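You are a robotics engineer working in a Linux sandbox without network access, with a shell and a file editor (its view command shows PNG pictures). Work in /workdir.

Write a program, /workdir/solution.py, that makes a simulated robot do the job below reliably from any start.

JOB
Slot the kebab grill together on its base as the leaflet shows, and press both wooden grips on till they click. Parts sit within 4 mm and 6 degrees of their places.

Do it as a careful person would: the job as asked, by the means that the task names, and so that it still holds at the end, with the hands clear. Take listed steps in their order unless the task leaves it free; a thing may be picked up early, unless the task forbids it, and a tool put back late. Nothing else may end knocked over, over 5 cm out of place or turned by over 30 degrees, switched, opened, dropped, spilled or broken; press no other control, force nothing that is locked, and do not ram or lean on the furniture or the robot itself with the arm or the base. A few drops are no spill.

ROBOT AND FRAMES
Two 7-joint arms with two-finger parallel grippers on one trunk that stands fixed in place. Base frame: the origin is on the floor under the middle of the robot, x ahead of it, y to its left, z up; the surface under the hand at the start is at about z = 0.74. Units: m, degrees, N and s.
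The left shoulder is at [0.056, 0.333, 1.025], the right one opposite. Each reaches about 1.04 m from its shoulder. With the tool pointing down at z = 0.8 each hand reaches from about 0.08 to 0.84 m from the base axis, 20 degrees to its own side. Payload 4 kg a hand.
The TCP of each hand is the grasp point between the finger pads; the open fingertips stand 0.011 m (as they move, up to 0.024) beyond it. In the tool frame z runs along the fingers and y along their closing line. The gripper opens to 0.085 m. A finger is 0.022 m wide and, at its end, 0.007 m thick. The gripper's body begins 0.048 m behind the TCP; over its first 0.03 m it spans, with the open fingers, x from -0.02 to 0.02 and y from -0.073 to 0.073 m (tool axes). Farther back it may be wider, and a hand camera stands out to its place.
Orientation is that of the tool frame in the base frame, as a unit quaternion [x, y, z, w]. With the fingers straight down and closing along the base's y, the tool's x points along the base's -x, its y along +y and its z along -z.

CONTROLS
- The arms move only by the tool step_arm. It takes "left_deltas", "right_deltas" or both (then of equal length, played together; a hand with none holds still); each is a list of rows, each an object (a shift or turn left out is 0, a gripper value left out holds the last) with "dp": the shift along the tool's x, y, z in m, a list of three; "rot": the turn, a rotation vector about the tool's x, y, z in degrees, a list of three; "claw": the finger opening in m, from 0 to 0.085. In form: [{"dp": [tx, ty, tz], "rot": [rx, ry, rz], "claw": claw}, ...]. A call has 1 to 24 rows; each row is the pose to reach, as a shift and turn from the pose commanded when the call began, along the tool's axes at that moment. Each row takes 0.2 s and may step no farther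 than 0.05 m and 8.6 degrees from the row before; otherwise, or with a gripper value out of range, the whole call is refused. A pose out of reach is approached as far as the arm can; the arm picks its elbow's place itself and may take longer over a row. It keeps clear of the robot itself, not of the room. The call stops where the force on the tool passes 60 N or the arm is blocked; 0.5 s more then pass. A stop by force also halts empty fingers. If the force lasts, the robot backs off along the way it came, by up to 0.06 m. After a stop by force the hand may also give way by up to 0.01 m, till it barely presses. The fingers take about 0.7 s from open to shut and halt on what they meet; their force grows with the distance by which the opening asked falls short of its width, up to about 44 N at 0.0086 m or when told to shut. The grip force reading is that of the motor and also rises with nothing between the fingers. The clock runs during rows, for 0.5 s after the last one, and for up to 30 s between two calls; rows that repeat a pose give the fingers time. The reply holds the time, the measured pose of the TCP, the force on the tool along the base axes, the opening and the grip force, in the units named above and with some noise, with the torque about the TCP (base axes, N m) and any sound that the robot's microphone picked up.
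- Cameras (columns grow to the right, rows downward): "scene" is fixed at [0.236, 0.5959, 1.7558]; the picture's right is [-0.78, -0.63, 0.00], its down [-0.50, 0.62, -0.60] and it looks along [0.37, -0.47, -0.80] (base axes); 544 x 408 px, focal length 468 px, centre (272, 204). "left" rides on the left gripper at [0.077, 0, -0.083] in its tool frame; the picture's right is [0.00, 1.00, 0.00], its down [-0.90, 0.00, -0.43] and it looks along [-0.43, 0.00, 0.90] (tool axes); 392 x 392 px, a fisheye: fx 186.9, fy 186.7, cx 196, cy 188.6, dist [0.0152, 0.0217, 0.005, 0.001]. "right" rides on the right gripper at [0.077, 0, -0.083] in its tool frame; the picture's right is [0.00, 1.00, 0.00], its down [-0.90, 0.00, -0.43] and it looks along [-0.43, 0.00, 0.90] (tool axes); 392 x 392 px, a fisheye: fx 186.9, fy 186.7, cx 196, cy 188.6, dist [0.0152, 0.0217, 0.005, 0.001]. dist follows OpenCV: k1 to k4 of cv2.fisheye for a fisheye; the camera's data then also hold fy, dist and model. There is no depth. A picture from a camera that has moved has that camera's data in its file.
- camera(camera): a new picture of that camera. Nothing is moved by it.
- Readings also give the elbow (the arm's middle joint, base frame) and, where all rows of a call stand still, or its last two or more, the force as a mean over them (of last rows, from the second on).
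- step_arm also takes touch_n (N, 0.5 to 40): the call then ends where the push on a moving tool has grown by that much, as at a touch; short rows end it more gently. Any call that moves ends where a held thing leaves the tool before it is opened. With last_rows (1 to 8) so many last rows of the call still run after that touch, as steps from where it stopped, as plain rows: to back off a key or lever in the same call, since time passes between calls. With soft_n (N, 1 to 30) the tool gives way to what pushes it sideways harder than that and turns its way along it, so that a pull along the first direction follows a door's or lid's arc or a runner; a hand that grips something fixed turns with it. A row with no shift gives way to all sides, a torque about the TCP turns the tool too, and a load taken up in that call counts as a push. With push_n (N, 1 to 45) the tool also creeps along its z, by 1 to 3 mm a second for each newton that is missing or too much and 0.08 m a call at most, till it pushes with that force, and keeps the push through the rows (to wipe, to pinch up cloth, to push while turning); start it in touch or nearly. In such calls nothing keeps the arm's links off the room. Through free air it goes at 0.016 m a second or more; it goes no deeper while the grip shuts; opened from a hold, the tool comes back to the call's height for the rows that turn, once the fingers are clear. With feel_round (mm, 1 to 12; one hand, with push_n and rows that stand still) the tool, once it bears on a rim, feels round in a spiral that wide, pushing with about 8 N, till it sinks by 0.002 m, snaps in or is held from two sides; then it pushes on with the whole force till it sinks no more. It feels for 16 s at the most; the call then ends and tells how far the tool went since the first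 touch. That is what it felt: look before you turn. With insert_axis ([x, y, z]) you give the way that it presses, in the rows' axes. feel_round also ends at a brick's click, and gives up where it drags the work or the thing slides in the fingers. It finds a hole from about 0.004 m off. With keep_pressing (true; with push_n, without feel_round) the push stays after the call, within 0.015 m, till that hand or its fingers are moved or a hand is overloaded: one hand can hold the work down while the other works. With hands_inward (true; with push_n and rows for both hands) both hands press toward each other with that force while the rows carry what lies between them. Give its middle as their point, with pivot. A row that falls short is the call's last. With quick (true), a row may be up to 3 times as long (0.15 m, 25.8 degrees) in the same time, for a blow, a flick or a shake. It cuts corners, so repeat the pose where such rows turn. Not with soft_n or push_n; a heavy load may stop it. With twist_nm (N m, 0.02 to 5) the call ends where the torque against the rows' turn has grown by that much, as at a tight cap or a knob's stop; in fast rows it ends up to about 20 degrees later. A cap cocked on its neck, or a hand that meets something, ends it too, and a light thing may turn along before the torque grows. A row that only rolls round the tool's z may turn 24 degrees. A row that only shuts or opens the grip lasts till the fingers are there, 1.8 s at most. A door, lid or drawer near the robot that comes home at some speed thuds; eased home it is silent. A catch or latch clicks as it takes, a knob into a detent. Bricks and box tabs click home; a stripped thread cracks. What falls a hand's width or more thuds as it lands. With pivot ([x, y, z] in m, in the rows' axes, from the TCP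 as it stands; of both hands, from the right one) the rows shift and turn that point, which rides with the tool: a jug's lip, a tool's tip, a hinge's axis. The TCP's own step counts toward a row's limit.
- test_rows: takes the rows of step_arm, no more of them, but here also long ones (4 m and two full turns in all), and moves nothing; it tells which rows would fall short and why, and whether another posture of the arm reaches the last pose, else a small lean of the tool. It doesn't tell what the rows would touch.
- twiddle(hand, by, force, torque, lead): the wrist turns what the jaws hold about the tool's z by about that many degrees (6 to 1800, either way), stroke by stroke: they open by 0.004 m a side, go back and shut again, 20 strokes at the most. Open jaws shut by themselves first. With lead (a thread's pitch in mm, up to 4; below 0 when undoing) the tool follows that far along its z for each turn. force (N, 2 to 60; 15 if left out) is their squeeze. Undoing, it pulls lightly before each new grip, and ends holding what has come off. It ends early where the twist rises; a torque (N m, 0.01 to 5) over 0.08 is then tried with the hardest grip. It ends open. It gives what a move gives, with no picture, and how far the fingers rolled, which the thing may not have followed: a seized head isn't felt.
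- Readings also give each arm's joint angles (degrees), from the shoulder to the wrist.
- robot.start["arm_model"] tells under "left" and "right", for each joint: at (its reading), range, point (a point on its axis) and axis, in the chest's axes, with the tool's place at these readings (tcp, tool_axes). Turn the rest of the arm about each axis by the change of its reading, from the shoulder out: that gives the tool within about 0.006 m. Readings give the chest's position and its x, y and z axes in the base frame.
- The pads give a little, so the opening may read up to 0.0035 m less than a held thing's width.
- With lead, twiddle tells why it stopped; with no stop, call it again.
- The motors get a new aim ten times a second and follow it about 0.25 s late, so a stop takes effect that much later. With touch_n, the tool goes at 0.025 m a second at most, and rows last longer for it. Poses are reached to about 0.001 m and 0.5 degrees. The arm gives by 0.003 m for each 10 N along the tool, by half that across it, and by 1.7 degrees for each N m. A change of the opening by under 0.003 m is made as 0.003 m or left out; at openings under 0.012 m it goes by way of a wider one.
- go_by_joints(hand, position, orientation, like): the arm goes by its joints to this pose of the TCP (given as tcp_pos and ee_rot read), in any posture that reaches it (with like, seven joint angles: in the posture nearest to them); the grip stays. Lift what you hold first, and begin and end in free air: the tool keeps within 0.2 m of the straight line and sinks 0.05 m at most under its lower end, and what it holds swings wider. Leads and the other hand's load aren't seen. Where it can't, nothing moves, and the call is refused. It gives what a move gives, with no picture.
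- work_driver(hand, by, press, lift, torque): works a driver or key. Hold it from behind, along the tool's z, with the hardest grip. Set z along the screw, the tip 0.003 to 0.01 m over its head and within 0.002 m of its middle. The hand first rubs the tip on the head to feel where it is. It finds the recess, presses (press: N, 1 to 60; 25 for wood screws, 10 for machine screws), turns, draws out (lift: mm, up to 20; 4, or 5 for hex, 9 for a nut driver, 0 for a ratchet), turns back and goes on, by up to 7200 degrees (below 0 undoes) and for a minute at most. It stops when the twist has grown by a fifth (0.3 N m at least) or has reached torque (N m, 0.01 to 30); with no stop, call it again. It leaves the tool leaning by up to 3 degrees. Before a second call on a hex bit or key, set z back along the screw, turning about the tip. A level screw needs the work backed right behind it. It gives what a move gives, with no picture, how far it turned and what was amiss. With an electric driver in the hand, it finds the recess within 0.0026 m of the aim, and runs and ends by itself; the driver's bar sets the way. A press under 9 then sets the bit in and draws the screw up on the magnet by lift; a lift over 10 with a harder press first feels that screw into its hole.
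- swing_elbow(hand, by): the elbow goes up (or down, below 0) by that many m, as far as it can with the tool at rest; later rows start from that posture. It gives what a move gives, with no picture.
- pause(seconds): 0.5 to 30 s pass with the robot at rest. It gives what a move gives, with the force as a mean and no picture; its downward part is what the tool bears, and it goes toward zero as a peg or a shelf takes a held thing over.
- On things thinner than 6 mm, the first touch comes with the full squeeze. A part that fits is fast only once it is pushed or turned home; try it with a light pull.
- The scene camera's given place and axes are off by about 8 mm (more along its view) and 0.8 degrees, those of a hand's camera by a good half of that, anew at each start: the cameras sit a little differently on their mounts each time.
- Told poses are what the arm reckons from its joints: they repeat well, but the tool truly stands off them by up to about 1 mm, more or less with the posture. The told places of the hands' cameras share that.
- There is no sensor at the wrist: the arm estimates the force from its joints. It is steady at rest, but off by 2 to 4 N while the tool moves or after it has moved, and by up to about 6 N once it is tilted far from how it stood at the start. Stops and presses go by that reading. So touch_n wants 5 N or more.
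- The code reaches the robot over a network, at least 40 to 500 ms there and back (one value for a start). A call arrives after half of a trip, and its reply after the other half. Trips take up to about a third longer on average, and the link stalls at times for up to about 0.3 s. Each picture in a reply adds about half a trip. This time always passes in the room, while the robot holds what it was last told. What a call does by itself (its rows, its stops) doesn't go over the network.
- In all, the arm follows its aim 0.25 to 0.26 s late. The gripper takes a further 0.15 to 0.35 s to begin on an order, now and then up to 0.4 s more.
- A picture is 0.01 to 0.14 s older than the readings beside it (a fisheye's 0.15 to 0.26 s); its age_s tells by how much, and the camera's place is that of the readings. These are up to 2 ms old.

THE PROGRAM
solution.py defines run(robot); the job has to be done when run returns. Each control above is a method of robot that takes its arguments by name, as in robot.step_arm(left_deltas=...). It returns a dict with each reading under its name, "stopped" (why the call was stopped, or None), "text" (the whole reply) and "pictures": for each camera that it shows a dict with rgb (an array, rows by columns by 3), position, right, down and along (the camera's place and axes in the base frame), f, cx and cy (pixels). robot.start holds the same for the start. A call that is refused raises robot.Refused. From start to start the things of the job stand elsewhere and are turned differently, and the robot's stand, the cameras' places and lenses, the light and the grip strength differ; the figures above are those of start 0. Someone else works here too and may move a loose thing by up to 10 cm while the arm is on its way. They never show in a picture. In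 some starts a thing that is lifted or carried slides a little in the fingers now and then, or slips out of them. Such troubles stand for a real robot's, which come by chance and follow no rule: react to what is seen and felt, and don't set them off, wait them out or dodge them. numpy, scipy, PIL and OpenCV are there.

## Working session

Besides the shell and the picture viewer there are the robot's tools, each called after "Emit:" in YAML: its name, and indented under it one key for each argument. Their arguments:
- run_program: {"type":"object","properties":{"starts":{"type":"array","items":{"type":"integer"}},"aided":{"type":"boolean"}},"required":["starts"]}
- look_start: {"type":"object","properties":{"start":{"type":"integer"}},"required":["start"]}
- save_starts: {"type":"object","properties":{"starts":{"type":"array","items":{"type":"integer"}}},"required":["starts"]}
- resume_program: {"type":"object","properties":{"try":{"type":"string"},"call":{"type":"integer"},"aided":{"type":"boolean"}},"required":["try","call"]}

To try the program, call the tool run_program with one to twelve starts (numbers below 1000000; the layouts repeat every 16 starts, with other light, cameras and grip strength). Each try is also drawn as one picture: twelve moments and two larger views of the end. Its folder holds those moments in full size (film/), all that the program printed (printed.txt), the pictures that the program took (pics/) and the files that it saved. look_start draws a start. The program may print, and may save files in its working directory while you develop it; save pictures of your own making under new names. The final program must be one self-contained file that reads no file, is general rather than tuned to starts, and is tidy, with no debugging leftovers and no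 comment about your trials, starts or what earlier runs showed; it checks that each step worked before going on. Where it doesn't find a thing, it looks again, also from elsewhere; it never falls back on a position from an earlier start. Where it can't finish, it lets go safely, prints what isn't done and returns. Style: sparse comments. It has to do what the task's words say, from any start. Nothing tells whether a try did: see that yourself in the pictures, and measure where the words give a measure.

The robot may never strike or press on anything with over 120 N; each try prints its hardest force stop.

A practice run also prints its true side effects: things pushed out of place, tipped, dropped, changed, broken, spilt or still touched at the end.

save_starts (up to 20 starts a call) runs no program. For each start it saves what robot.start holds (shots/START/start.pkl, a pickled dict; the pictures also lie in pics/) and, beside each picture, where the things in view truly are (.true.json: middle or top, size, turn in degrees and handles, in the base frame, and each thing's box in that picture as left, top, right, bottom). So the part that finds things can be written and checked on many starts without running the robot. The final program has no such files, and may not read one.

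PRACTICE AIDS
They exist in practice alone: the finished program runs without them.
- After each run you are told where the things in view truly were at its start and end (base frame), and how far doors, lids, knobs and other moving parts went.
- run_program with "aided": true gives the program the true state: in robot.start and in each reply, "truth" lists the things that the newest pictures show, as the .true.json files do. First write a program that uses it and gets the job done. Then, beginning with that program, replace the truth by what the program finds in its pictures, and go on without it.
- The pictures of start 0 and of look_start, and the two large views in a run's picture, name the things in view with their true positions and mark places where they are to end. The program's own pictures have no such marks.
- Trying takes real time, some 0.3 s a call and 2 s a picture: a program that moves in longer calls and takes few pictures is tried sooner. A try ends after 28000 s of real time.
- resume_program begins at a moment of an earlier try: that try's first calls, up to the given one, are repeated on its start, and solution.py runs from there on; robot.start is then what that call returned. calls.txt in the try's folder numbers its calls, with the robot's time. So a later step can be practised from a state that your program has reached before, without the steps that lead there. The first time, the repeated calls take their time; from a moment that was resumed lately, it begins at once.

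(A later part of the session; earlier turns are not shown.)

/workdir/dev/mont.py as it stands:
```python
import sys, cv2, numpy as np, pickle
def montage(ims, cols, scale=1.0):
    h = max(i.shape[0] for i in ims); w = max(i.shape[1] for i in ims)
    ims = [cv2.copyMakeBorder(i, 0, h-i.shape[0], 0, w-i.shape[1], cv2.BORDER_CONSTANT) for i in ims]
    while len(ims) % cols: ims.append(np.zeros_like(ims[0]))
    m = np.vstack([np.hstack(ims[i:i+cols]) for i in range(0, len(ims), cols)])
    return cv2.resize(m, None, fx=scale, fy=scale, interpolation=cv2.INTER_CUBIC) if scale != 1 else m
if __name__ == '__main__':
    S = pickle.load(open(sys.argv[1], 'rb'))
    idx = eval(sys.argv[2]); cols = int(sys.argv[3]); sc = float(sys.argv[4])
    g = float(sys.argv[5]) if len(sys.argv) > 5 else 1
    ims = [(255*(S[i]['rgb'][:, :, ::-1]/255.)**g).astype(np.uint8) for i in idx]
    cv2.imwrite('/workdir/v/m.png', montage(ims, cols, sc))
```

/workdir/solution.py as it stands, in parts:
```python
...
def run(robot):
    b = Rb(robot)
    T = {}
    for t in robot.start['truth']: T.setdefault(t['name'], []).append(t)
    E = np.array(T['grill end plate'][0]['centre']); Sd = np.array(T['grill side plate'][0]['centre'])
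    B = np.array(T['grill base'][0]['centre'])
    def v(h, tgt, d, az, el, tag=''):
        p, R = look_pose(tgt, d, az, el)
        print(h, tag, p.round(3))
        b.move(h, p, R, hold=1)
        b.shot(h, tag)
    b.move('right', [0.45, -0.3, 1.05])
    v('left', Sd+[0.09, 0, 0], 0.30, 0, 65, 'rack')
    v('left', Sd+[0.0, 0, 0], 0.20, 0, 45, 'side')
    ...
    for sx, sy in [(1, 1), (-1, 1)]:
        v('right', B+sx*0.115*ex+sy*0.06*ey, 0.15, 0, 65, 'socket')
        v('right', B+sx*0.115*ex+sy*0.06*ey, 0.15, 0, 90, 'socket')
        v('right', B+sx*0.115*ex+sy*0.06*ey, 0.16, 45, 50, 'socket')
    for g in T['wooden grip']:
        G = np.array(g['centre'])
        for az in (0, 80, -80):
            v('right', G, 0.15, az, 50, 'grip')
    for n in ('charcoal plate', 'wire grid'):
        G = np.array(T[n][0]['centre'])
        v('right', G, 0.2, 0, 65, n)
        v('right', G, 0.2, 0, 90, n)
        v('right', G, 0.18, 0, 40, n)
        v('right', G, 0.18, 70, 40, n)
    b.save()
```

View /workdir/v/m.png

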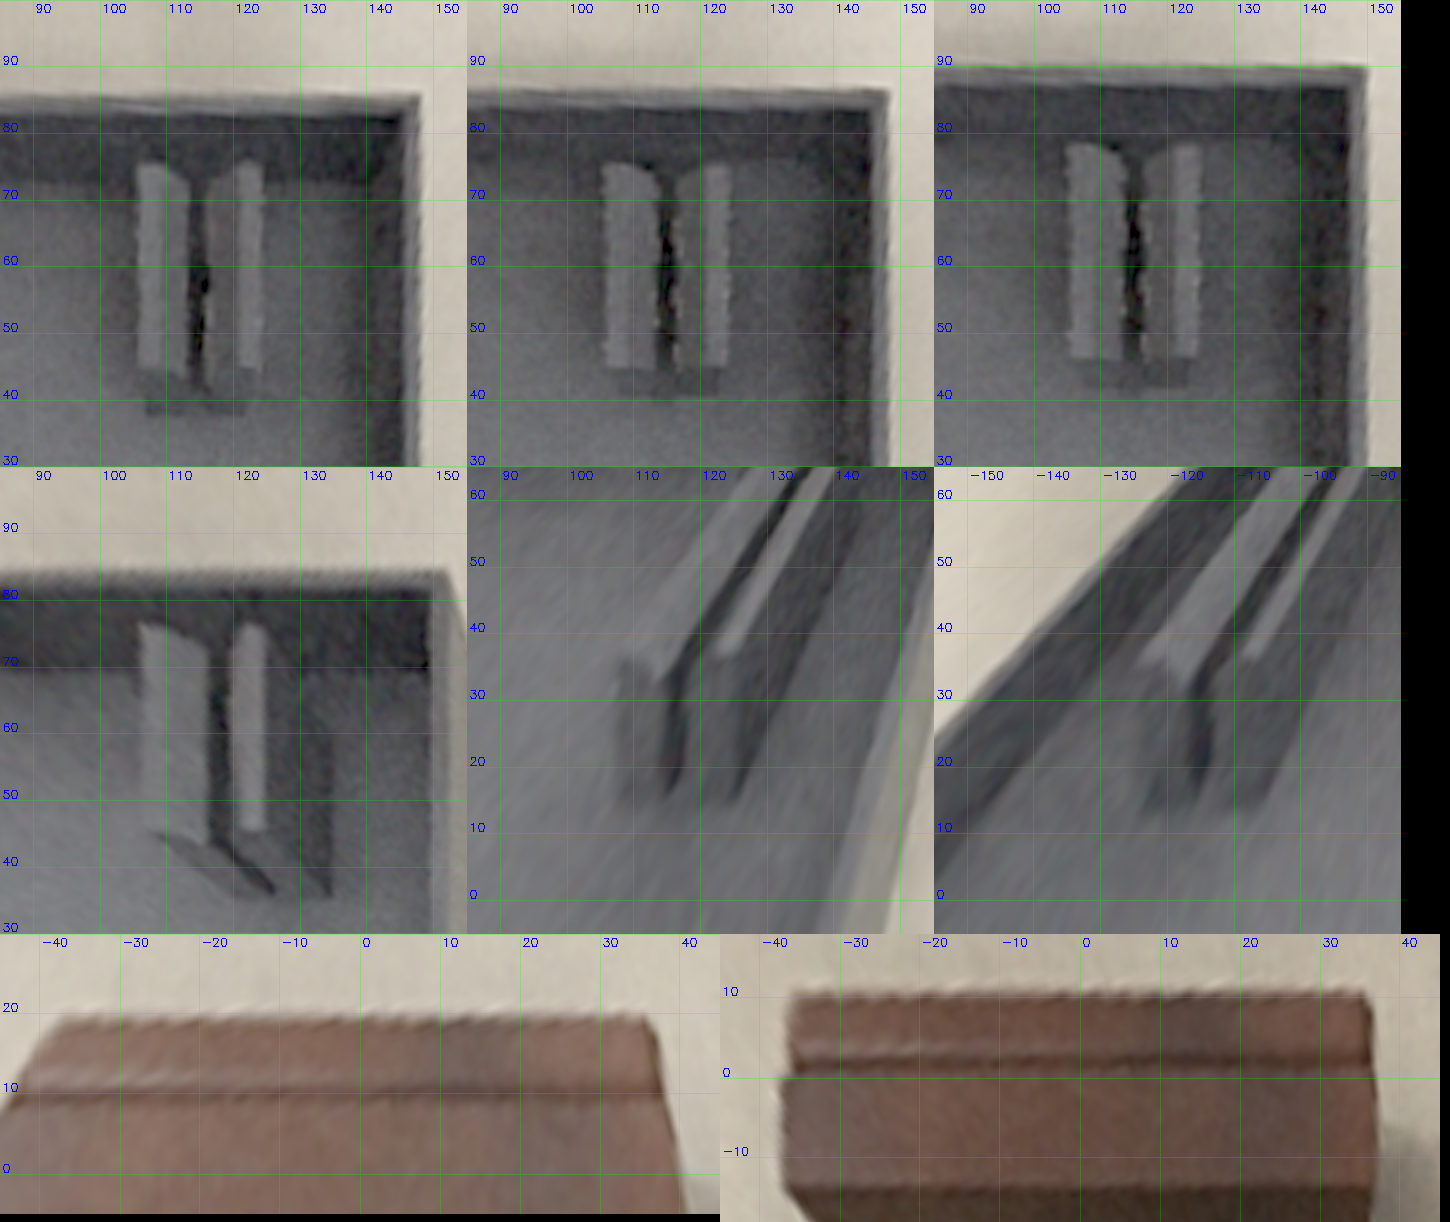

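View /workdir/v/m2.png

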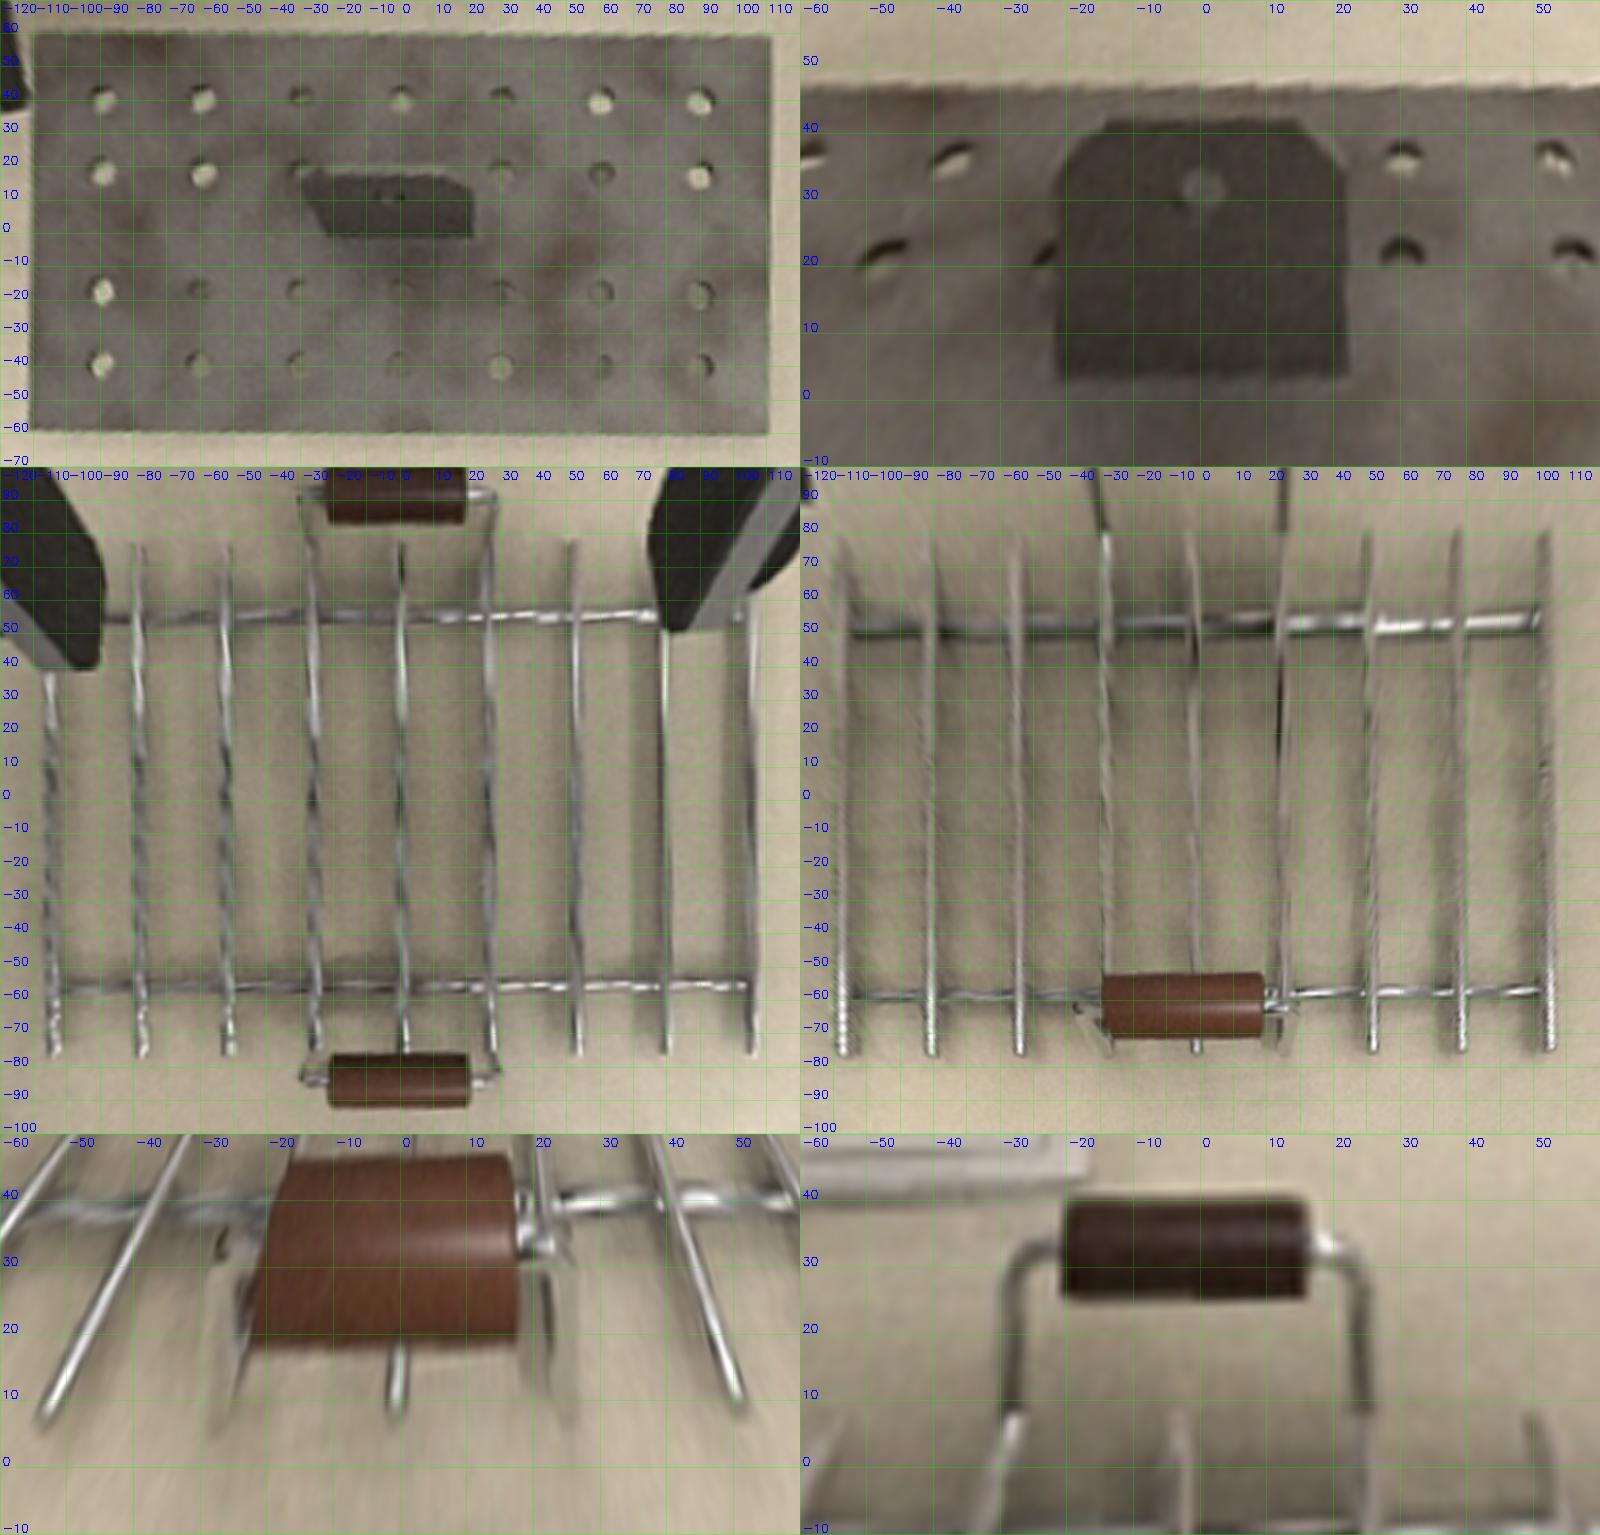

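```bash
cd /workdir; cat > dev/lib1.py <<'EOF'
import numpy as np, pickle, math
from scipy.spatial.transform import Rotation as Rot
import cv2
np.set_printoptions(suppress=True, linewidth=200, precision=4)
R0 = np.diag([-1.0, 1.0, -1.0])
def rz(a): return Rot.from_euler('z', a, degrees=True).as_matrix()
def rv(v): return Rot.from_rotvec(v, degrees=True).as_matrix()
def wrap(a, m=360.0): return (a + m/2) % m - m/2
def down(yaw=0.0, pitch=0.0): return rz(yaw) @ R0 @ rv([0, pitch, 0])
def split(R):
    """R = swing @ rz(yaw) @ R0"""
    z = R[:, 2]; ax = np.cross([0, 0, -1.0], z); s = np.linalg.norm(ax)
    sw = ax/s*math.degrees(math.atan2(s, -z[2])) if s > 1e-9 else np.zeros(3)
    T = rv(-sw) @ R @ R0
    return sw, math.degrees(math.atan2(T[1, 0], T[0, 0]))
SIDE = {'left': 1, 'right': -1}
CAM_P = np.array([0.077, 0, -0.083])
CAM_R = Rot.from_matrix(np.array([[0, 1, 0], [-0.9026, 0, -0.4305], [-0.4305, 0, 0.9026]]).T).as_matrix()
def look_pose(target, dist, az, el, roll=0):
    a, e = math.radians(az), math.radians(el)
    along = np.array([math.cos(a)*math.cos(e), math.sin(a)*math.cos(e), -math.sin(e)])
    right = np.array([-math.sin(a), math.cos(a), 0])
    R = np.stack([right, np.cross(along, right), along], 1) @ rz(roll) @ CAM_R.T
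    return np.asarray(target) - dist*along - R @ CAM_P, R

class Rb:
    def __init__(s, robot):
        s.r = robot; s.last = dict(robot.start); s.shots = []; s.things = {}
        s.upd(robot.start)
    def pose(s, h):
        return np.array(s.last[h+'_tcp_pos']), Rot.from_quat(s.last[h+'_ee_rot']).as_matrix()
    def upd(s, rep):
        s.last = {**s.last, **rep}
        known = ('time', 'left', 'right', 'chest')
        extra = [l for l in rep['text'].split('\n') if not l.startswith(known)]
        if extra: print('   *', rep['time'], extra)
        return rep
    def az(s, h, p): return math.degrees(math.atan2(p[1]-0.33*SIDE[h], p[0]-0.06))
    def wrist(s, h, p, R):
        p0, Rn = s.pose(h)
        d = split(R)[1] - split(Rn)[1]
        w0, w1 = p0-0.31*Rn[:, 2], p-0.31*R[:, 2]
        j = s.last[h+'_joint angles'][6] - SIDE[h]*(d - (s.az(h, w1)-s.az(h, w0)))
        return wrap(j), d - SIDE[h]*(wrap(j)-j)
    def best(s, h, p, yaw, n=2):
        return min((yaw+360/n*k for k in range(n)), key=lambda y: abs(s.wrist(h, np.array(p), down(y))[0]))
    def move(s, h, p, R=None, claw=None, step=0.04, astep=8.0, hold=0, short=False, **kw):
        p0, Rn = s.pose(h)
        if R is None: R = Rn
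        p = np.asarray(p, float)
        (s0, y0), (s1, y1) = split(Rn), split(R)
        dy = wrap(y1-y0) if short else s.wrist(h, p, R)[1]
        if abs(wrap(y1-y0)) < 10: dy = wrap(y1-y0)
        n = max(1, int(math.ceil(max(np.linalg.norm(p-p0)/step, (abs(dy)+np.linalg.norm(s1-s0))/astep))))
        ts = list(np.arange(1, n+1)/n) + [1.0]*hold
        poses = [(p0+(p-p0)*t, rv(s0+(s1-s0)*t) @ rz(y0+dy*t) @ R0) for t in ts]
        pc, Rc = p0, Rn
        for i in range(0, len(poses), 24):
            rows = [{'dp': (Rc.T @ (q-pc)).tolist(), 'rot': Rot.from_matrix(Rc.T @ Q).as_rotvec(degrees=True).tolist()} for q, Q in poses[i:i+24]]
            if claw is not None:
                for r in rows: r['claw'] = claw
            rep = s.upd(s.r.step_arm(**{h+'_deltas': rows}, **kw))
            if rep['stopped']: break
            pc, Rc = poses[i:i+24][-1]
        return rep
    def err(s, h, p, R):
        p0, Rn = s.pose(h)
        return (p0-p)*1000, Rot.from_matrix(Rn @ R.T).as_rotvec(degrees=True)
    def exact(s, h, p, R, **kw):
        s.move(h, p, R, hold=1, **kw)
        for _ in range(3):
            e, a = s.err(h, p, R)
            print('     err', e.round(2), a.round(2))
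            if np.linalg.norm(e) < 0.3 and np.linalg.norm(a) < 0.15: break
            s.move(h, p, R, hold=1)
    def claw(s, h, w):
        rep = s.upd(s.r.step_arm(**{h+'_deltas': [{'claw': w}]}))
        s.say(h, 'claw %.3f' % w)
    def say(s, h, tag):
        L = s.last
        print('%6.1f %s %s' % (L['time'], h, tag), L[h+'_tcp_pos'], 'F', L[h+'_ft_force'], 'T', L[h+'_ft_torque'], 'gap', L[h+'_finger_gap'], L[h+'_grip_force'], 'J', [round(j) for j in L[h+'_joint angles']], 'E', np.round(L[h+'_elbow'], 2))
    def shot(s, cam, tag=''):
        rep = s.upd(s.r.camera(camera=cam))
        d = dict(rep['pictures'][cam]); d['cam'] = cam; d['tag'] = tag; d['truth'] = rep.get('truth')
        d['state'] = {k: v for k, v in rep.items() if k not in ('pictures', 'text', 'truth')}
        if cam != 'scene':
            d['tcp'], d['R'] = s.pose(cam); d['gap'] = s.last[cam+'_finger_gap']
        s.shots.append(d)
        return d
    def save(s, name='shots.pkl'):
        pickle.dump(s.shots, open(name, 'wb'))
EOF
cat > dev/a1.py <<'EOF'
def run(robot):
    b = Rb(robot)
    try: work(b)
    finally: b.save()
def work(b):
    Z = np.array([0, 0, 1.0])
    def see(cam, name, near=None, tag=''):
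        T = [t for t in b.shot(cam, tag or name)['truth'] if t['name'] == name]
        if near is not None: T.sort(key=lambda t: np.linalg.norm(np.array(t['centre'])-near))
        if not T: print('not seen', name); return None, None, None
        print('  truth', tag, name, T[0]['centre'], T[0]['yaw'], T[0]['tilt'])
        return np.array(T[0]['centre']), T[0]['yaw'], T[0]
    def at(p, z): return np.array([p[0], p[1], z])
    def up(h, z=1.05): b.move(h, at(b.pose(h)[0], z))
    def look(h, p, z=1.0, yaw=None):
        q = at(p, z); b.move(h, q, down(b.best(h, q, 90 if yaw is None else yaw)), claw=0.085, hold=1)
    def put(h, p, R, tag, touch=8):
        b.exact(h, p+0.045*Z, R)
        b.say(h, 'over')
        b.shot(h, tag+' over')
        b.move(h, p-0.003*Z, R, step=0.005, touch_n=touch)
        b.say(h, 'down, short by %.1f' % ((b.pose(h)[0][2]-p[2])*1000))
    up('left'); up('right')
    b.move('right', [0.45, -0.35, 1.05], down(-90))
    look('left', [0.55, 0.3], 1.05)
    T = b.shot('left')['truth']
    ends = sorted([t['centre'] for t in T if t['name'] == 'grill end plate'])
    sides = sorted([t['centre'] for t in T if t['name'] == 'grill side plate'])
    B, by, _ = see('left', 'grill base')
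    h = 'left'
    for k, (name, c) in enumerate([('grill end plate', e) for e in ends]+[('grill side plate', e) for e in sides]):
        end = k < 2; half = 0.075 if end else 0.04
        look(h, c, 1.02)
        c, yaw, _ = see(h, name, c)
        R = down(b.best(h, c, yaw+(90 if end else 0)))
        g = c+(half-0.016)*Z
        b.exact(h, g+0.06*Z, R, claw=0.03); b.exact(h, g, R); b.claw(h, 0.0)
        b.move(h, g+0.04*Z, R, step=0.01); b.say(h, 'lifted')
        b.move(h, at(g, 1.08 if end else 1.02), R, step=0.03); b.say(h, 'lifted')
        B, by, _ = see(h, 'grill base')
        sg = 1 if k % 2 == 0 else -1
        tgt = at(B, 0.74)+rz(by) @ ([0.115*sg, 0, 0.012+0.15-0.016] if end else [0, 0.065*sg, 0.012+0.12-0.016])
        R = down(b.best(h, tgt, by+(90 if end else 0)))
        b.move(h, at(tgt, 1.08 if end else 1.02), R, step=0.03)
        see(h, name, tgt, 'held')
        put(h, tgt, R, name)
        b.claw(h, 0.025); up(h, 1.05)
        see(h, name, tgt, 'placed')
    b.move('left', [0.4, 0.4, 1.05], down(90))
    h = 'right'
    look(h, [0.55, -0.3], 1.05)
    for name in ('charcoal plate', 'wire grid'):
        look(h, [0.55, -0.3], 1.05)
        c, yaw, _ = see(h, name)
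        look(h, c, 0.95, yaw)
        c, yaw, _ = see(h, name)
        if name == 'wire grid':
            if (rz(yaw) @ [0, 1, 0]) @ (c-[0.06, -0.33, 0]) > 0: yaw += 180
            off = np.array([0, 0.077, 0.0325+0.008]); zz = 0.132-0.0037
        else:
            off = np.array([0, 0, 0.036]); zz = 0.052
        g = at(c, 0.74)+rz(yaw) @ off
        R = down(b.best(h, g, yaw))
        b.exact(h, g+0.06*Z, R, claw=0.04); b.exact(h, g, R); b.claw(h, 0.0)
        b.move(h, g+0.04*Z, R, step=0.01); b.say(h, 'lifted')
        b.move(h, at(g, 1.0), R, step=0.03); b.say(h, 'lifted')
        see(h, name, None, 'held')
        B, by, _ = see(h, 'grill base')
        if name == 'wire grid' and (rz(by) @ [0, 1, 0]) @ (B-[0.06, -0.33, 0]) > 0: by += 180
        tgt = at(B, 0.74+zz)+rz(by) @ off
        R = down(b.best(h, tgt, by))
        b.move(h, at(tgt, 1.0), R, step=0.03)
        see(h, name, tgt, 'held')
        b.exact(h, at(tgt, 0.96), R)
        put(h, tgt, R, name, 6)
        b.claw(h, 0.014 if name == 'charcoal plate' else 0.035); up(h, 1.05)
        see(h, name, tgt, 'placed')
    b.shot('scene')
EOF
cat dev/lib1.py dev/a1.py > solution.py
```

```text
(no output)
```

Emit:
run_program:
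  starts: [14]
  aided: true

```text
start 14: the program crashed; ended at 8 s after 5 calls; force stops 0; side effects: none; picture: runs/004_start14/film.png
truly, at the start (base frame, m): grill base middle [0.611, 0.047, 0.758], turned -85.0 degrees; grill end plate middle [0.582, 0.39, 0.827], turned 0.0 degrees; grill end plate middle [0.646, 0.39, 0.827], turned 0.0 degrees; grill side plate middle [0.454, 0.39, 0.792], turned -90.0 degrees; grill side plate middle [0.518, 0.39, 0.792], turned -90.0 degrees; charcoal plate middle [0.427, -0.275, 0.761], turned -103.0 degrees; wire grid middle [0.663, -0.25, 0.759], turned -94.0 degrees; wooden grip middle [0.449, -0.033, 0.751], turned -152.0 degrees; wooden grip middle [0.4, 0.156, 0.751], turned -62.0 degrees
truly, at the end (base frame, m): grill base middle [0.611, 0.047, 0.758], turned -85.0 degrees; grill end plate middle [0.582, 0.39, 0.827], turned 0.0 degrees; grill end plate middle [0.646, 0.39, 0.827], turned 0.0 degrees; grill side plate middle [0.454, 0.39, 0.792], turned -90.0 degrees; grill side plate middle [0.518, 0.39, 0.792], turned -90.0 degrees; charcoal plate middle [0.427, -0.275, 0.761], turned -103.0 degrees; wire grid middle [0.663, -0.25, 0.759], turned -94.0 degrees; wooden grip middle [0.449, -0.033, 0.751], turned -152.0 degrees; wooden grip middle [0.4, 0.156, 0.751], turned -62.0 degrees
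Traceback (most recent call last):
  File "solution.py", line 94, in run
    try: work(b)
         ~~~~^^^
  File "solution.py", line 117, in work
    T = b.shot('left')['truth']
        ~~~~~~^^^^^^^^
  File "solution.py", line 83, in shot
    rep = s.upd(s.r.camera(camera=cam))
  File "solution.py", line 36, in upd
    if extra: print('   *', rep['time'], extra)
                            ~~~^^^^^^^^
KeyError: 'time'
```

```bash
cd /workdir; cat runs/004*/printed.txt | grep -v "  err" | cut -c1-230
```

```text
Traceback (most recent call last):
  File "solution.py", line 94, in run
    try: work(b)
         ~~~~^^^
  File "solution.py", line 117, in work
    T = b.shot('left')['truth']
        ~~~~~~^^^^^^^^
  File "solution.py", line 83, in shot
    rep = s.upd(s.r.camera(camera=cam))
  File "solution.py", line 36, in upd
    if extra: print('   *', rep['time'], extra)
                            ~~~^^^^^^^^
KeyError: 'time'
```

```bash
cd /workdir; sed -i "s/if extra: print('   \*', rep\['time'\], extra)/if extra and 'time' in rep: print('   *', rep['time'], extra)/; s/for k, v in rep.items() if k not in ('pictures'/for k, v in s.last.items() if k not in ('arm_model', 'pictures'/" dev/lib1.py; cat dev/lib1.py dev/a1.py > solution.py
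```

```text
(no output)
```

Emit:
run_program:
  starts: [14]
  aided: true

```text
start 14: the program ran to its end; ended at 207 s after 173 calls; force stops 0; side effects: none; picture: runs/005_start14/film.png
truly, at the start (base frame, m): grill base middle [0.611, 0.047, 0.758], turned -85.0 degrees; grill end plate middle [0.582, 0.39, 0.827], turned 0.0 degrees; grill end plate middle [0.646, 0.39, 0.827], turned 0.0 degrees; grill side plate middle [0.454, 0.39, 0.792], turned -90.0 degrees; grill side plate middle [0.518, 0.39, 0.792], turned -90.0 degrees; charcoal plate middle [0.427, -0.275, 0.761], turned -103.0 degrees; wire grid middle [0.663, -0.25, 0.759], turned -94.0 degrees; wooden grip middle [0.449, -0.033, 0.751], turned -152.0 degrees; wooden grip middle [0.4, 0.156, 0.751], turned -62.0 degrees
truly, at the end (base frame, m): grill base middle [0.611, 0.047, 0.758], turned -85.0 degrees; grill end plate middle [0.622, -0.065, 0.827], turned 95.0 degrees; grill end plate middle [0.602, 0.164, 0.827], turned -85.0 degrees; grill side plate middle [0.678, 0.057, 0.862], turned 96.0 degrees; grill side plate middle [0.518, 0.389, 0.792], turned -90.0 degrees; charcoal plate middle [0.612, 0.048, 0.795], turned -85.0 degrees; wire grid middle [0.585, 0.046, 0.821], turned -91.0 degrees; wooden grip middle [0.449, -0.033, 0.751], turned -152.0 degrees; wooden grip middle [0.4, 0.156, 0.751], turned -62.0 degrees; leaflet middle [0.916, -0.022, 0.873], turned -89.0 degrees
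5] F [2.4, 1.0, -5.7] T [-0.07, 0.2, -0.06] gap 0.0027 39.9 J [31, 59, -9, 42, 8, 79, 57] E [ 0.37 -0.15  1.24]
   * 169.2 ["stopped in row 10 (right hand): the force on the tool changed by as much as was asked; the commanded pose now lies on the row's line, as far along as the tool got"]
 169.2 right down, short by -0.9 [0.6112, 0.0472, 0.8271] F [-1.7, -0.5, -2.5] T [0.25, -0.34, 0.14] gap 0.0027 41.2 J [31, 61, -9, 46, 8, 73, 57] E [ 0.38 -0.14  1.23]
 170.3 right claw 0.014 [0.6115, 0.0463, 0.8281] F [-0.8, 0.4, 1.9] T [-0.01, -0.13, 0.08] gap 0.0141 0.1 J [31, 61, -9, 46, 8, 73, 57] E [ 0.38 -0.14  1.23]
  truth placed charcoal plate [0.612, 0.048, 0.795] -85.0 12
  truth  wire grid [0.663, -0.25, 0.759] -94.0 0
  truth  wire grid [0.663, -0.25, 0.759] -94.0 0
     err [-0.29  0.33  0.1 ] [0.17 0.16 0.03]
     err [ 0.51 -0.57  0.3 ] [0.17 0.16 0.03]
     err [-0.39  0.23  0.3 ] [-0.17 -0.16  0.03]
     err [ 0.01  0.23 -0.8 ] [0.09 0.24 0.03]
     err [ 0.21  0.13 -0.4 ] [0.09 0.24 0.03]
     err [ 0.01 -0.87  0.7 ] [-0.25 -0.23  0.03]
 187.5 right claw 0.000 [0.5857, -0.2445, 0.7802] F [0.1, -0.6, 0.5] T [0.06, -0.13, 0.11] gap 0.0135 44.8 J [8, 47, -2, 87, 2, 46, 75] E [ 0.37 -0.29  1.31]
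 189.1 right lifted [0.5862, -0.2443, 0.821] F [0.7, 0.4, -1.4] T [0.11, 0.23, -0.12] gap 0.0135 44.4 J [7, 44, -3, 86, 2, 51, 75] E [ 0.35 -0.3   1.33]
 190.8 right lifted [0.5846, -0.245, 1.0001] F [-1.1, -0.9, -1.9] T [0.2, -0.27, 0.15] gap 0.0135 45.1 J [8, 32, -2, 71, 1, 76, 76] E [ 0.28 -0.3   1.38]
  truth held wire grid [0.66, -0.251, 0.98] -94.0 0
  truth  grill base [0.611, 0.047, 0.758] -85.0 0
  truth held wire grid [0.613, 0.046, 0.978] -85.0 0
     err [-0.89  0.21 -0.2 ] [ 0.    0.   -0.22]
     err [0.51 0.01 0.3 ] [-0.01  0.32  0.27]
     err [0.21 0.01 0.3 ] [ 0.01 -0.16 -0.22]
     err [-0.39 -0.19  0.  ] [ 0.01 -0.16 -0.22]
     err [-0.19 -0.39 -0.5 ] [ 0.01 -0.16 -0.22]
     err [ 0.21  0.51 -0.1 ] [-0.01  0.16  0.27]
 201.5 right over [0.5345, 0.0408, 0.954] F [-0.9, 0.5, -1.3] T [-0.23, -0.18, 0.06] gap 0.0135 44.5 J [35, 45, -6, 57, 4, 79, 55] E [ 0.31 -0.17  1.32]
 204.1 right down, short by -2.4 [0.5343, 0.0397, 0.9064] F [-1.6, -0.6, 2.2] T [0.11, -0.43, 0.06] gap 0.0135 44.9 J [35, 46, -6, 63, 5, 71, 54] E [ 0.31 -0.16  1.32]
 205.3 right claw 0.035 [0.5342, 0.0397, 0.9063] F [-0.9, -1.1, 0.9] T [0.16, -0.2, 0.05] gap 0.0357 0.0 J [35, 46, -6, 63, 5, 71, 54] E [ 0.31 -0.16  1.32]
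  truth placed wire grid [0.585, 0.046, 0.821] -91.0 30
```

```bash
cd /workdir; cat runs/005*/printed.txt | grep -v "  err" | cut -c1-200;  cat runs/005*/printed.txt | grep "  err" | head -20
```

```text
  truth  grill base [0.611, 0.047, 0.758] -85.0 0
  truth  grill end plate [0.582, 0.39, 0.827] 0.0 0
  19.8 left claw 0.000 [0.5819, 0.3897, 0.8862] F [-0.7, -0.8, -0.2] T [0.01, 0.15, 0.13] gap 0.0027 40.5 J [-32, 47, -48, 82, 36, 67, 70] E [0.31 0.5  1.32]
  21.2 left lifted [0.5817, 0.3899, 0.9261] F [0.4, -0.7, -5.1] T [0.04, 0.13, -0.1] gap 0.0027 40.6 J [-32, 44, -49, 79, 34, 72, 71] E [0.3  0.49 1.33]
  22.9 left lifted [0.5816, 0.3903, 1.0805] F [-0.7, -1.5, -4.4] T [0.22, -0.14, -0.18] gap 0.0027 41.1 J [-30, 38, -52, 59, 29, 95, 77] E [0.28 0.46 1.36]
  truth  grill base [0.611, 0.047, 0.758] -85.0 0
  truth held grill end plate [0.615, 0.004, 1.02] 80.0 1
  31.8 left over [0.621, -0.0675, 0.9315] F [0.9, -1.0, -4.5] T [0.03, 0.04, -0.21] gap 0.0027 40.9 J [31, 65, -27, 22, 24, 96, -46] E [0.39 0.14 1.21]
   * 34.6 ["stopped in row 10 (left hand): the force on the tool changed by as much as was asked; the commanded pose now lies on the row's line, as far along as the tool got"]
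  34.6 left down, short by 0.2 [0.6204, -0.0684, 0.8862] F [-0.9, -0.3, -2.0] T [0.03, -0.03, -0.06] gap 0.0027 40.6 J [30, 65, -27, 30, 24, 88, -48] E [0.39 0.15 1.21]
  35.8 left claw 0.025 [0.6211, -0.0677, 0.8865] F [-0.2, -0.8, -0.7] T [0.12, -0.04, -0.02] gap 0.0249 0.3 J [30, 65, -27, 30, 24, 88, -47] E [0.39 0.15 1.21]
  truth placed grill end plate [0.622, -0.069, 0.827] 95.0 1
  truth  grill end plate [0.646, 0.39, 0.827] 0.0 0
  52.5 left claw 0.000 [0.6457, 0.3901, 0.8864] F [-0.5, -0.2, 1.7] T [0.13, -0.02, -0.07] gap 0.0027 40.7 J [-8, 46, -5, 68, 4, 67, -86] E [0.36 0.38 1.32]
  54.0 left lifted [0.6465, 0.3897, 0.9265] F [-0.6, -0.9, -5.0] T [0.03, -0.12, 0.01] gap 0.0027 40.7 J [-8, 44, -4, 64, 3, 73, -86] E [0.35 0.38 1.33]
  55.8 left lifted [0.6454, 0.3896, 1.0791] F [1.0, -0.5, -4.5] T [0.02, -0.01, -0.07] gap 0.0027 41.0 J [-7, 42, -3, 40, 2, 99, -85] E [0.34 0.37 1.34]
  truth  grill base [0.611, 0.047, 0.758] -85.0 0
  truth held grill end plate [0.601, 0.163, 1.019] -85.0 0
  63.1 left over [0.6012, 0.1618, 0.931] F [0.2, -0.2, -4.5] T [-0.1, 0.01, 0.01] gap 0.0027 41.0 J [6, 42, -22, 69, 15, 71, -33] E [0.34 0.3  1.34]
   * 66.0 ["stopped in row 10 (left hand): the force on the tool changed by as much as was asked; the commanded pose now lies on the row's line, as far along as the tool got"]
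  66.0 left down, short by 2.6 [0.602, 0.1606, 0.8886] F [-0.5, -0.3, -2.1] T [0.18, -0.04, -0.21] gap 0.0027 40.7 J [6, 44, -21, 73, 16, 66, -33] E [0.35 0.3  1.33]
  67.2 left claw 0.025 [0.6011, 0.1615, 0.889] F [-0.7, -0.5, 0.2] T [0.15, -0.15, 0.03] gap 0.0249 0.0 J [6, 44, -21, 73, 16, 65, -33] E [0.35 0.3  1.33]
  truth placed grill end plate [0.601, 0.163, 0.827] -85.0 1
  truth  grill side plate [0.454, 0.39, 0.792] -90.0 0
  81.9 left claw 0.000 [0.4539, 0.3894, 0.8159] F [-2.0, 0.1, 2.9] T [-0.32, 0.11, -0.06] gap 0.0027 39.5 J [-10, 32, -2, 114, 2, 35, -83] E [0.28 0.37 1.38]
  83.4 left lifted [0.4545, 0.3908, 0.8564] F [1.2, 0.5, -5.3] T [-0.17, 0.14, -0.17] gap 0.0027 40.1 J [-10, 27, -2, 112, 1, 41, -82] E [0.25 0.37 1.4 ]
  85.2 left lifted [0.4538, 0.3896, 1.02] F [-0.7, -0.2, -5.9] T [-0.1, -0.03, -0.07] gap 0.0027 40.1 J [-9, 14, -1, 95, 0, 71, -82] E [0.16 0.35 1.43]
  truth  grill base [0.611, 0.047, 0.758] -85.0 0
  truth held grill side plate [0.674, 0.059, 0.997] 98.0 1
  95.4 left over [0.6754, 0.0527, 0.9007] F [-2.7, -1.9, -5.8] T [0.34, 0.33, -0.18] gap 0.0033 40.7 J [17, 62, -28, 35, 25, 87, 52] E [0.41 0.23 1.23]
   * 97.0 ["stopped in row 5 (left hand): the force on the tool changed by as much as was asked; the commanded pose now lies on the row's line, as far along as the tool got"]
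  97.0 left down, short by 34.9 [0.6769, 0.0525, 0.8909] F [0.1, -1.6, -5.7] T [0.16, -0.02, -0.09] gap 0.0027 40.3 J [17, 62, -28, 36, 24, 85, 52] E [0.42 0.23 1.23]
  98.2 left claw 0.025 [0.6771, 0.0531, 0.8922] F [0.8, -0.9, 1.0] T [0.08, 0.3, -0.01] gap 0.0249 0.0 J [17, 62, -28, 37, 24, 84, 51] E [0.42 0.23 1.23]
  truth placed grill side plate [0.678, 0.057, 0.862] 96.0 4
  truth  grill side plate [0.518, 0.39, 0.792] -90.0 0
 115.4 left claw 0.000 [0.5174, 0.39, 0.8158] F [-0.2, -1.0, 0.3] T [0.06, 0.13, -0.08] gap 0.0027 40.4 J [-2, 37, 8, 102, -7, 41, -76] E [0.31 0.35 1.36]
 117.0 left lifted [0.5182, 0.3903, 0.8568] F [0.6, -1.2, -5.1] T [0.19, 0.09, 0.02] gap 0.0027 41.0 J [-2, 33, 9, 100, -6, 48, -76] E [0.29 0.34 1.38]
   * 118.8 ['stopped in row 6 (left hand): the held thing left the tool; the commanded pose is now the measured one']
 118.8 left lifted [0.5187, 0.39, 1.0207] F [-0.7, -0.2, -0.1] T [-0.03, 0.06, -0.09] gap 0.0 36.4 J [0, 22, 11, 84, -4, 74, -78] E [0.22 0.34 1.41]
  truth  grill base [0.611, 0.047, 0.758] -85.0 0
  truth held grill side plate [0.678, 0.057, 0.862] 96.0 4
 128.1 left over [0.5464, 0.041, 0.901] F [-0.1, 0.0, -0.6] T [-0.01, -0.11, -0.06] gap 0.0 36.6 J [16, 45, -28, 72, 21, 69, 40] E [0.34 0.25 1.32]
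 130.7 left down, short by -3.1 [0.5466, 0.0418, 0.8529] F [-0.8, 0.0, 0.3] T [-0.15, -0.13, 0.07] gap 0.0 36.3 J [16, 48, -27, 76, 22, 62, 39] E [0.36 0.25 1.31]
 131.9 left claw 0.025 [0.5465, 0.0418, 0.853] F [-1.1, -0.1, 0.0] T [-0.13, -0.18, 0.07] gap 0.0249 0.1 J [16, 48, -27, 76, 22, 62, 39] E [0.36 0.25 1.31]
  truth placed grill side plate [0.678, 0.057, 0.862] 96.0 4
  truth  charcoal plate [0.427, -0.275, 0.761] -103.0 0
  truth  charcoal plate [0.427, -0.275, 0.761] -103.0 0
 150.8 right claw 0.000 [0.4268, -0.2751, 0.7755] F [-0.3, -0.4, 0.0] T [-0.19, 0.0, -0.1] gap 0.0027 40.7 J [7, 35, -2, 121, 4, 24, 65] E [ 0.3  -0.31  1.37]
 152.3 right lifted [0.4274, -0.2751, 0.8166] F [0.8, 0.2, -7.0] T [0.26, 0.07, -0.18] gap 0.0027 40.2 J [6, 29, -2, 119, 1, 32, 68] E [ 0.26 -0.31  1.39]
 154.3 right lifted [0.4261, -0.2742, 0.9997] F [0.9, -0.7, -4.7] T [0.12, 0.08, -0.16] gap 0.0027 40.4 J [6, 12, -4, 102, 1, 66, 67] E [ 0.14 -0.33  1.44]
  truth held charcoal plate [0.426, -0.274, 0.985] -103.0 0
  truth  grill base [0.611, 0.047, 0.758] -85.0 0
  truth held charcoal plate [0.613, 0.047, 0.987] -86.0 1
 166.2 right over [0.6105, 0.0469, 0.8735] F [2.4, 1.0, -5.7] T [-0.07, 0.2, -0.06] gap 0.0027 39.9 J [31, 59, -9, 42, 8, 79, 57] E [ 0.37 -0.15  1.24]
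   * 169.2 ["stopped in row 10 (right hand): the force on the tool changed by as much as was asked; the commanded pose now lies on the row's line, as far along as the tool got"]
 169.2 right down, short by -0.9 [0.6112, 0.0472, 0.8271] F [-1.7, -0.5, -2.5] T [0.25, -0.34, 0.14] gap 0.0027 41.2 J [31, 61, -9, 46, 8, 73, 57] E [ 0.38 -0.14  1.23]
 170.3 right claw 0.014 [0.6115, 0.0463, 0.8281] F [-0.8, 0.4, 1.9] T [-0.01, -0.13, 0.08] gap 0.0141 0.1 J [31, 61, -9, 46, 8, 73, 57] E [ 0.38 -0.14  1.23]
  truth placed charcoal plate [0.612, 0.048, 0.795] -85.0 12
  truth  wire grid [0.663, -0.25, 0.759] -94.0 0
  truth  wire grid [0.663, -0.25, 0.759] -94.0 0
 187.5 right claw 0.000 [0.5857, -0.2445, 0.7802] F [0.1, -0.6, 0.5] T [0.06, -0.13, 0.11] gap 0.0135 44.8 J [8, 47, -2, 87, 2, 46, 75] E [ 0.37 -0.29  1.31]
 189.1 right lifted [0.5862, -0.2443, 0.821] F [0.7, 0.4, -1.4] T [0.11, 0.23, -0.12] gap 0.0135 44.4 J [7, 44, -3, 86, 2, 51, 75] E [ 0.35 -0.3   1.33]
 190.8 right lifted [0.5846, -0.245, 1.0001] F [-1.1, -0.9, -1.9] T [0.2, -0.27, 0.15] gap 0.0135 45.1 J [8, 32, -2, 71, 1, 76, 76] E [ 0.28 -0.3   1.38]
  truth held wire grid [0.66, -0.251, 0.98] -94.0 0
  truth  grill base [0.611, 0.047, 0.758] -85.0 0
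  truth held wire grid [0.613, 0.046, 0.978] -85.0 0
 201.5 right over [0.5345, 0.0408, 0.954] F [-0.9, 0.5, -1.3] T [-0.23, -0.18, 0.06] gap 0.0135 44.5 J [35, 45, -6, 57, 4, 79, 55] E [ 0.31 -0.17  1.32]
 204.1 right down, short by -2.4 [0.5343, 0.0397, 0.9064] F [-1.6, -0.6, 2.2] T [0.11, -0.43, 0.06] gap 0.0135 44.9 J [35, 46, -6, 63, 5, 71, 54] E [ 0.31 -0.16  1.32]
 205.3 right claw 0.035 [0.5342, 0.0397, 0.9063] F [-0.9, -1.1, 0.9] T [0.16, -0.2, 0.05] gap 0.0357 0.0 J [35, 46, -6, 63, 5, 71, 54] E [ 0.31 -0.16  1.32]
  truth placed wire grid [0.585, 0.046, 0.821] -91.0 30
     err [ 0.  -0.1  0.1] [-0.08 -0.08  0.16]
     err [ 0.  -0.1  0.1] [-0.08 -0.08  0.16]
     err [ 0.1 -0.2  0. ] [ 0.32  0.32 -0.32]
     err [ 0.   0.3 -0.4] [-0.   -0.16  0.16]
     err [ 0.   0.  -0.3] [ 0.08 -0.08 -0.32]
     err [ 0.1 -0.1  0. ] [-0.41  0.24  0.16]
     err [ 0.18 -0.04 -0.3 ] [0.11 0.12 0.04]
     err [ 0.18  0.06 -0.1 ] [0.11 0.12 0.04]
     err [-0.42  0.36 -0.1 ] [-0.21 -0.35  0.04]
     err [ 0.2  1.6 -0.3] [ 0.08  0.24 -0.16]
     err [0.4 0.3 0.8] [-0.32 -0.16  0.4 ]
     err [-0.2 -0.6 -0.4] [ 0.08  0.24 -0.16]
     err [ 0.2  0.3 -0.6] [-0.32 -0.32 -0.16]
     err [-0.3 -0.7  0.5] [0.08 0.08 0.4 ]
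     err [ 0.1  0.  -0.9] [ 0.08  0.24 -0.16]
     err [ 0.32 -0.86 -0.5 ] [ 0.01 -0.23 -0.19]
     err [0.02 0.34 0.2 ] [ 0.01 -0.23 -0.3 ]
     err [-0.18 -0.26 -0.1 ] [-0.13  0.45  0.16]
     err [ 0.4 -0.5 -1. ] [ 0.16  0.   -0.16]
     err [0.5 0.1 0.6] [ 0.16  0.   -0.  ]
```

```bash
cd /workdir; python3 - <<'EOF'
import pickle, cv2, numpy as np, sys
sys.path.insert(0,'dev')
from mont import montage
S=pickle.load(open('runs/005_start14/shots.pkl','rb'))
print([(i,s['tag']) for i,s in enumerate(S)])
idx=[i for i,s in enumerate(S) if 'over' in s['tag']]
idx=[idx[0],idx[0]+1,idx[1],idx[2],idx[2]+1,idx[4],idx[4]+1,idx[5]-1,idx[5]+1]
cv2.imwrite('v/m.png',montage([(255*(S[i]['rgb'][:,:,::-1]/255.)**0.7).astype(np.uint8) for i in idx],3,1.3))
EOF
```

```text
[(0, ''), (1, 'grill base'), (2, 'grill end plate'), (3, 'grill base'), (4, 'held'), (5, 'grill end plate over'), (6, 'placed'), (7, 'grill end plate'), (8, 'grill base'), (9, 'held'), (10, 'grill end plate over'), (11, 'placed'), (12, 'grill side plate'), (13, 'grill base'), (14, 'held'), (15, 'grill side plate over'), (16, 'placed'), (17, 'grill side plate'), (18, 'grill base'), (19, 'held'), (20, 'grill side plate over'), (21, 'placed'), (22, 'charcoal plate'), (23, 'charcoal plate'), (24, 'held'), (25, 'grill base'), (26, 'held'), (27, 'charcoal plate over'), (28, 'placed'), (29, 'wire grid'), (30, 'wire grid'), (31, 'held'), (32, 'grill base'), (33, 'held'), (34, 'wire grid over'), (35, 'placed'), (36, '')]
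```

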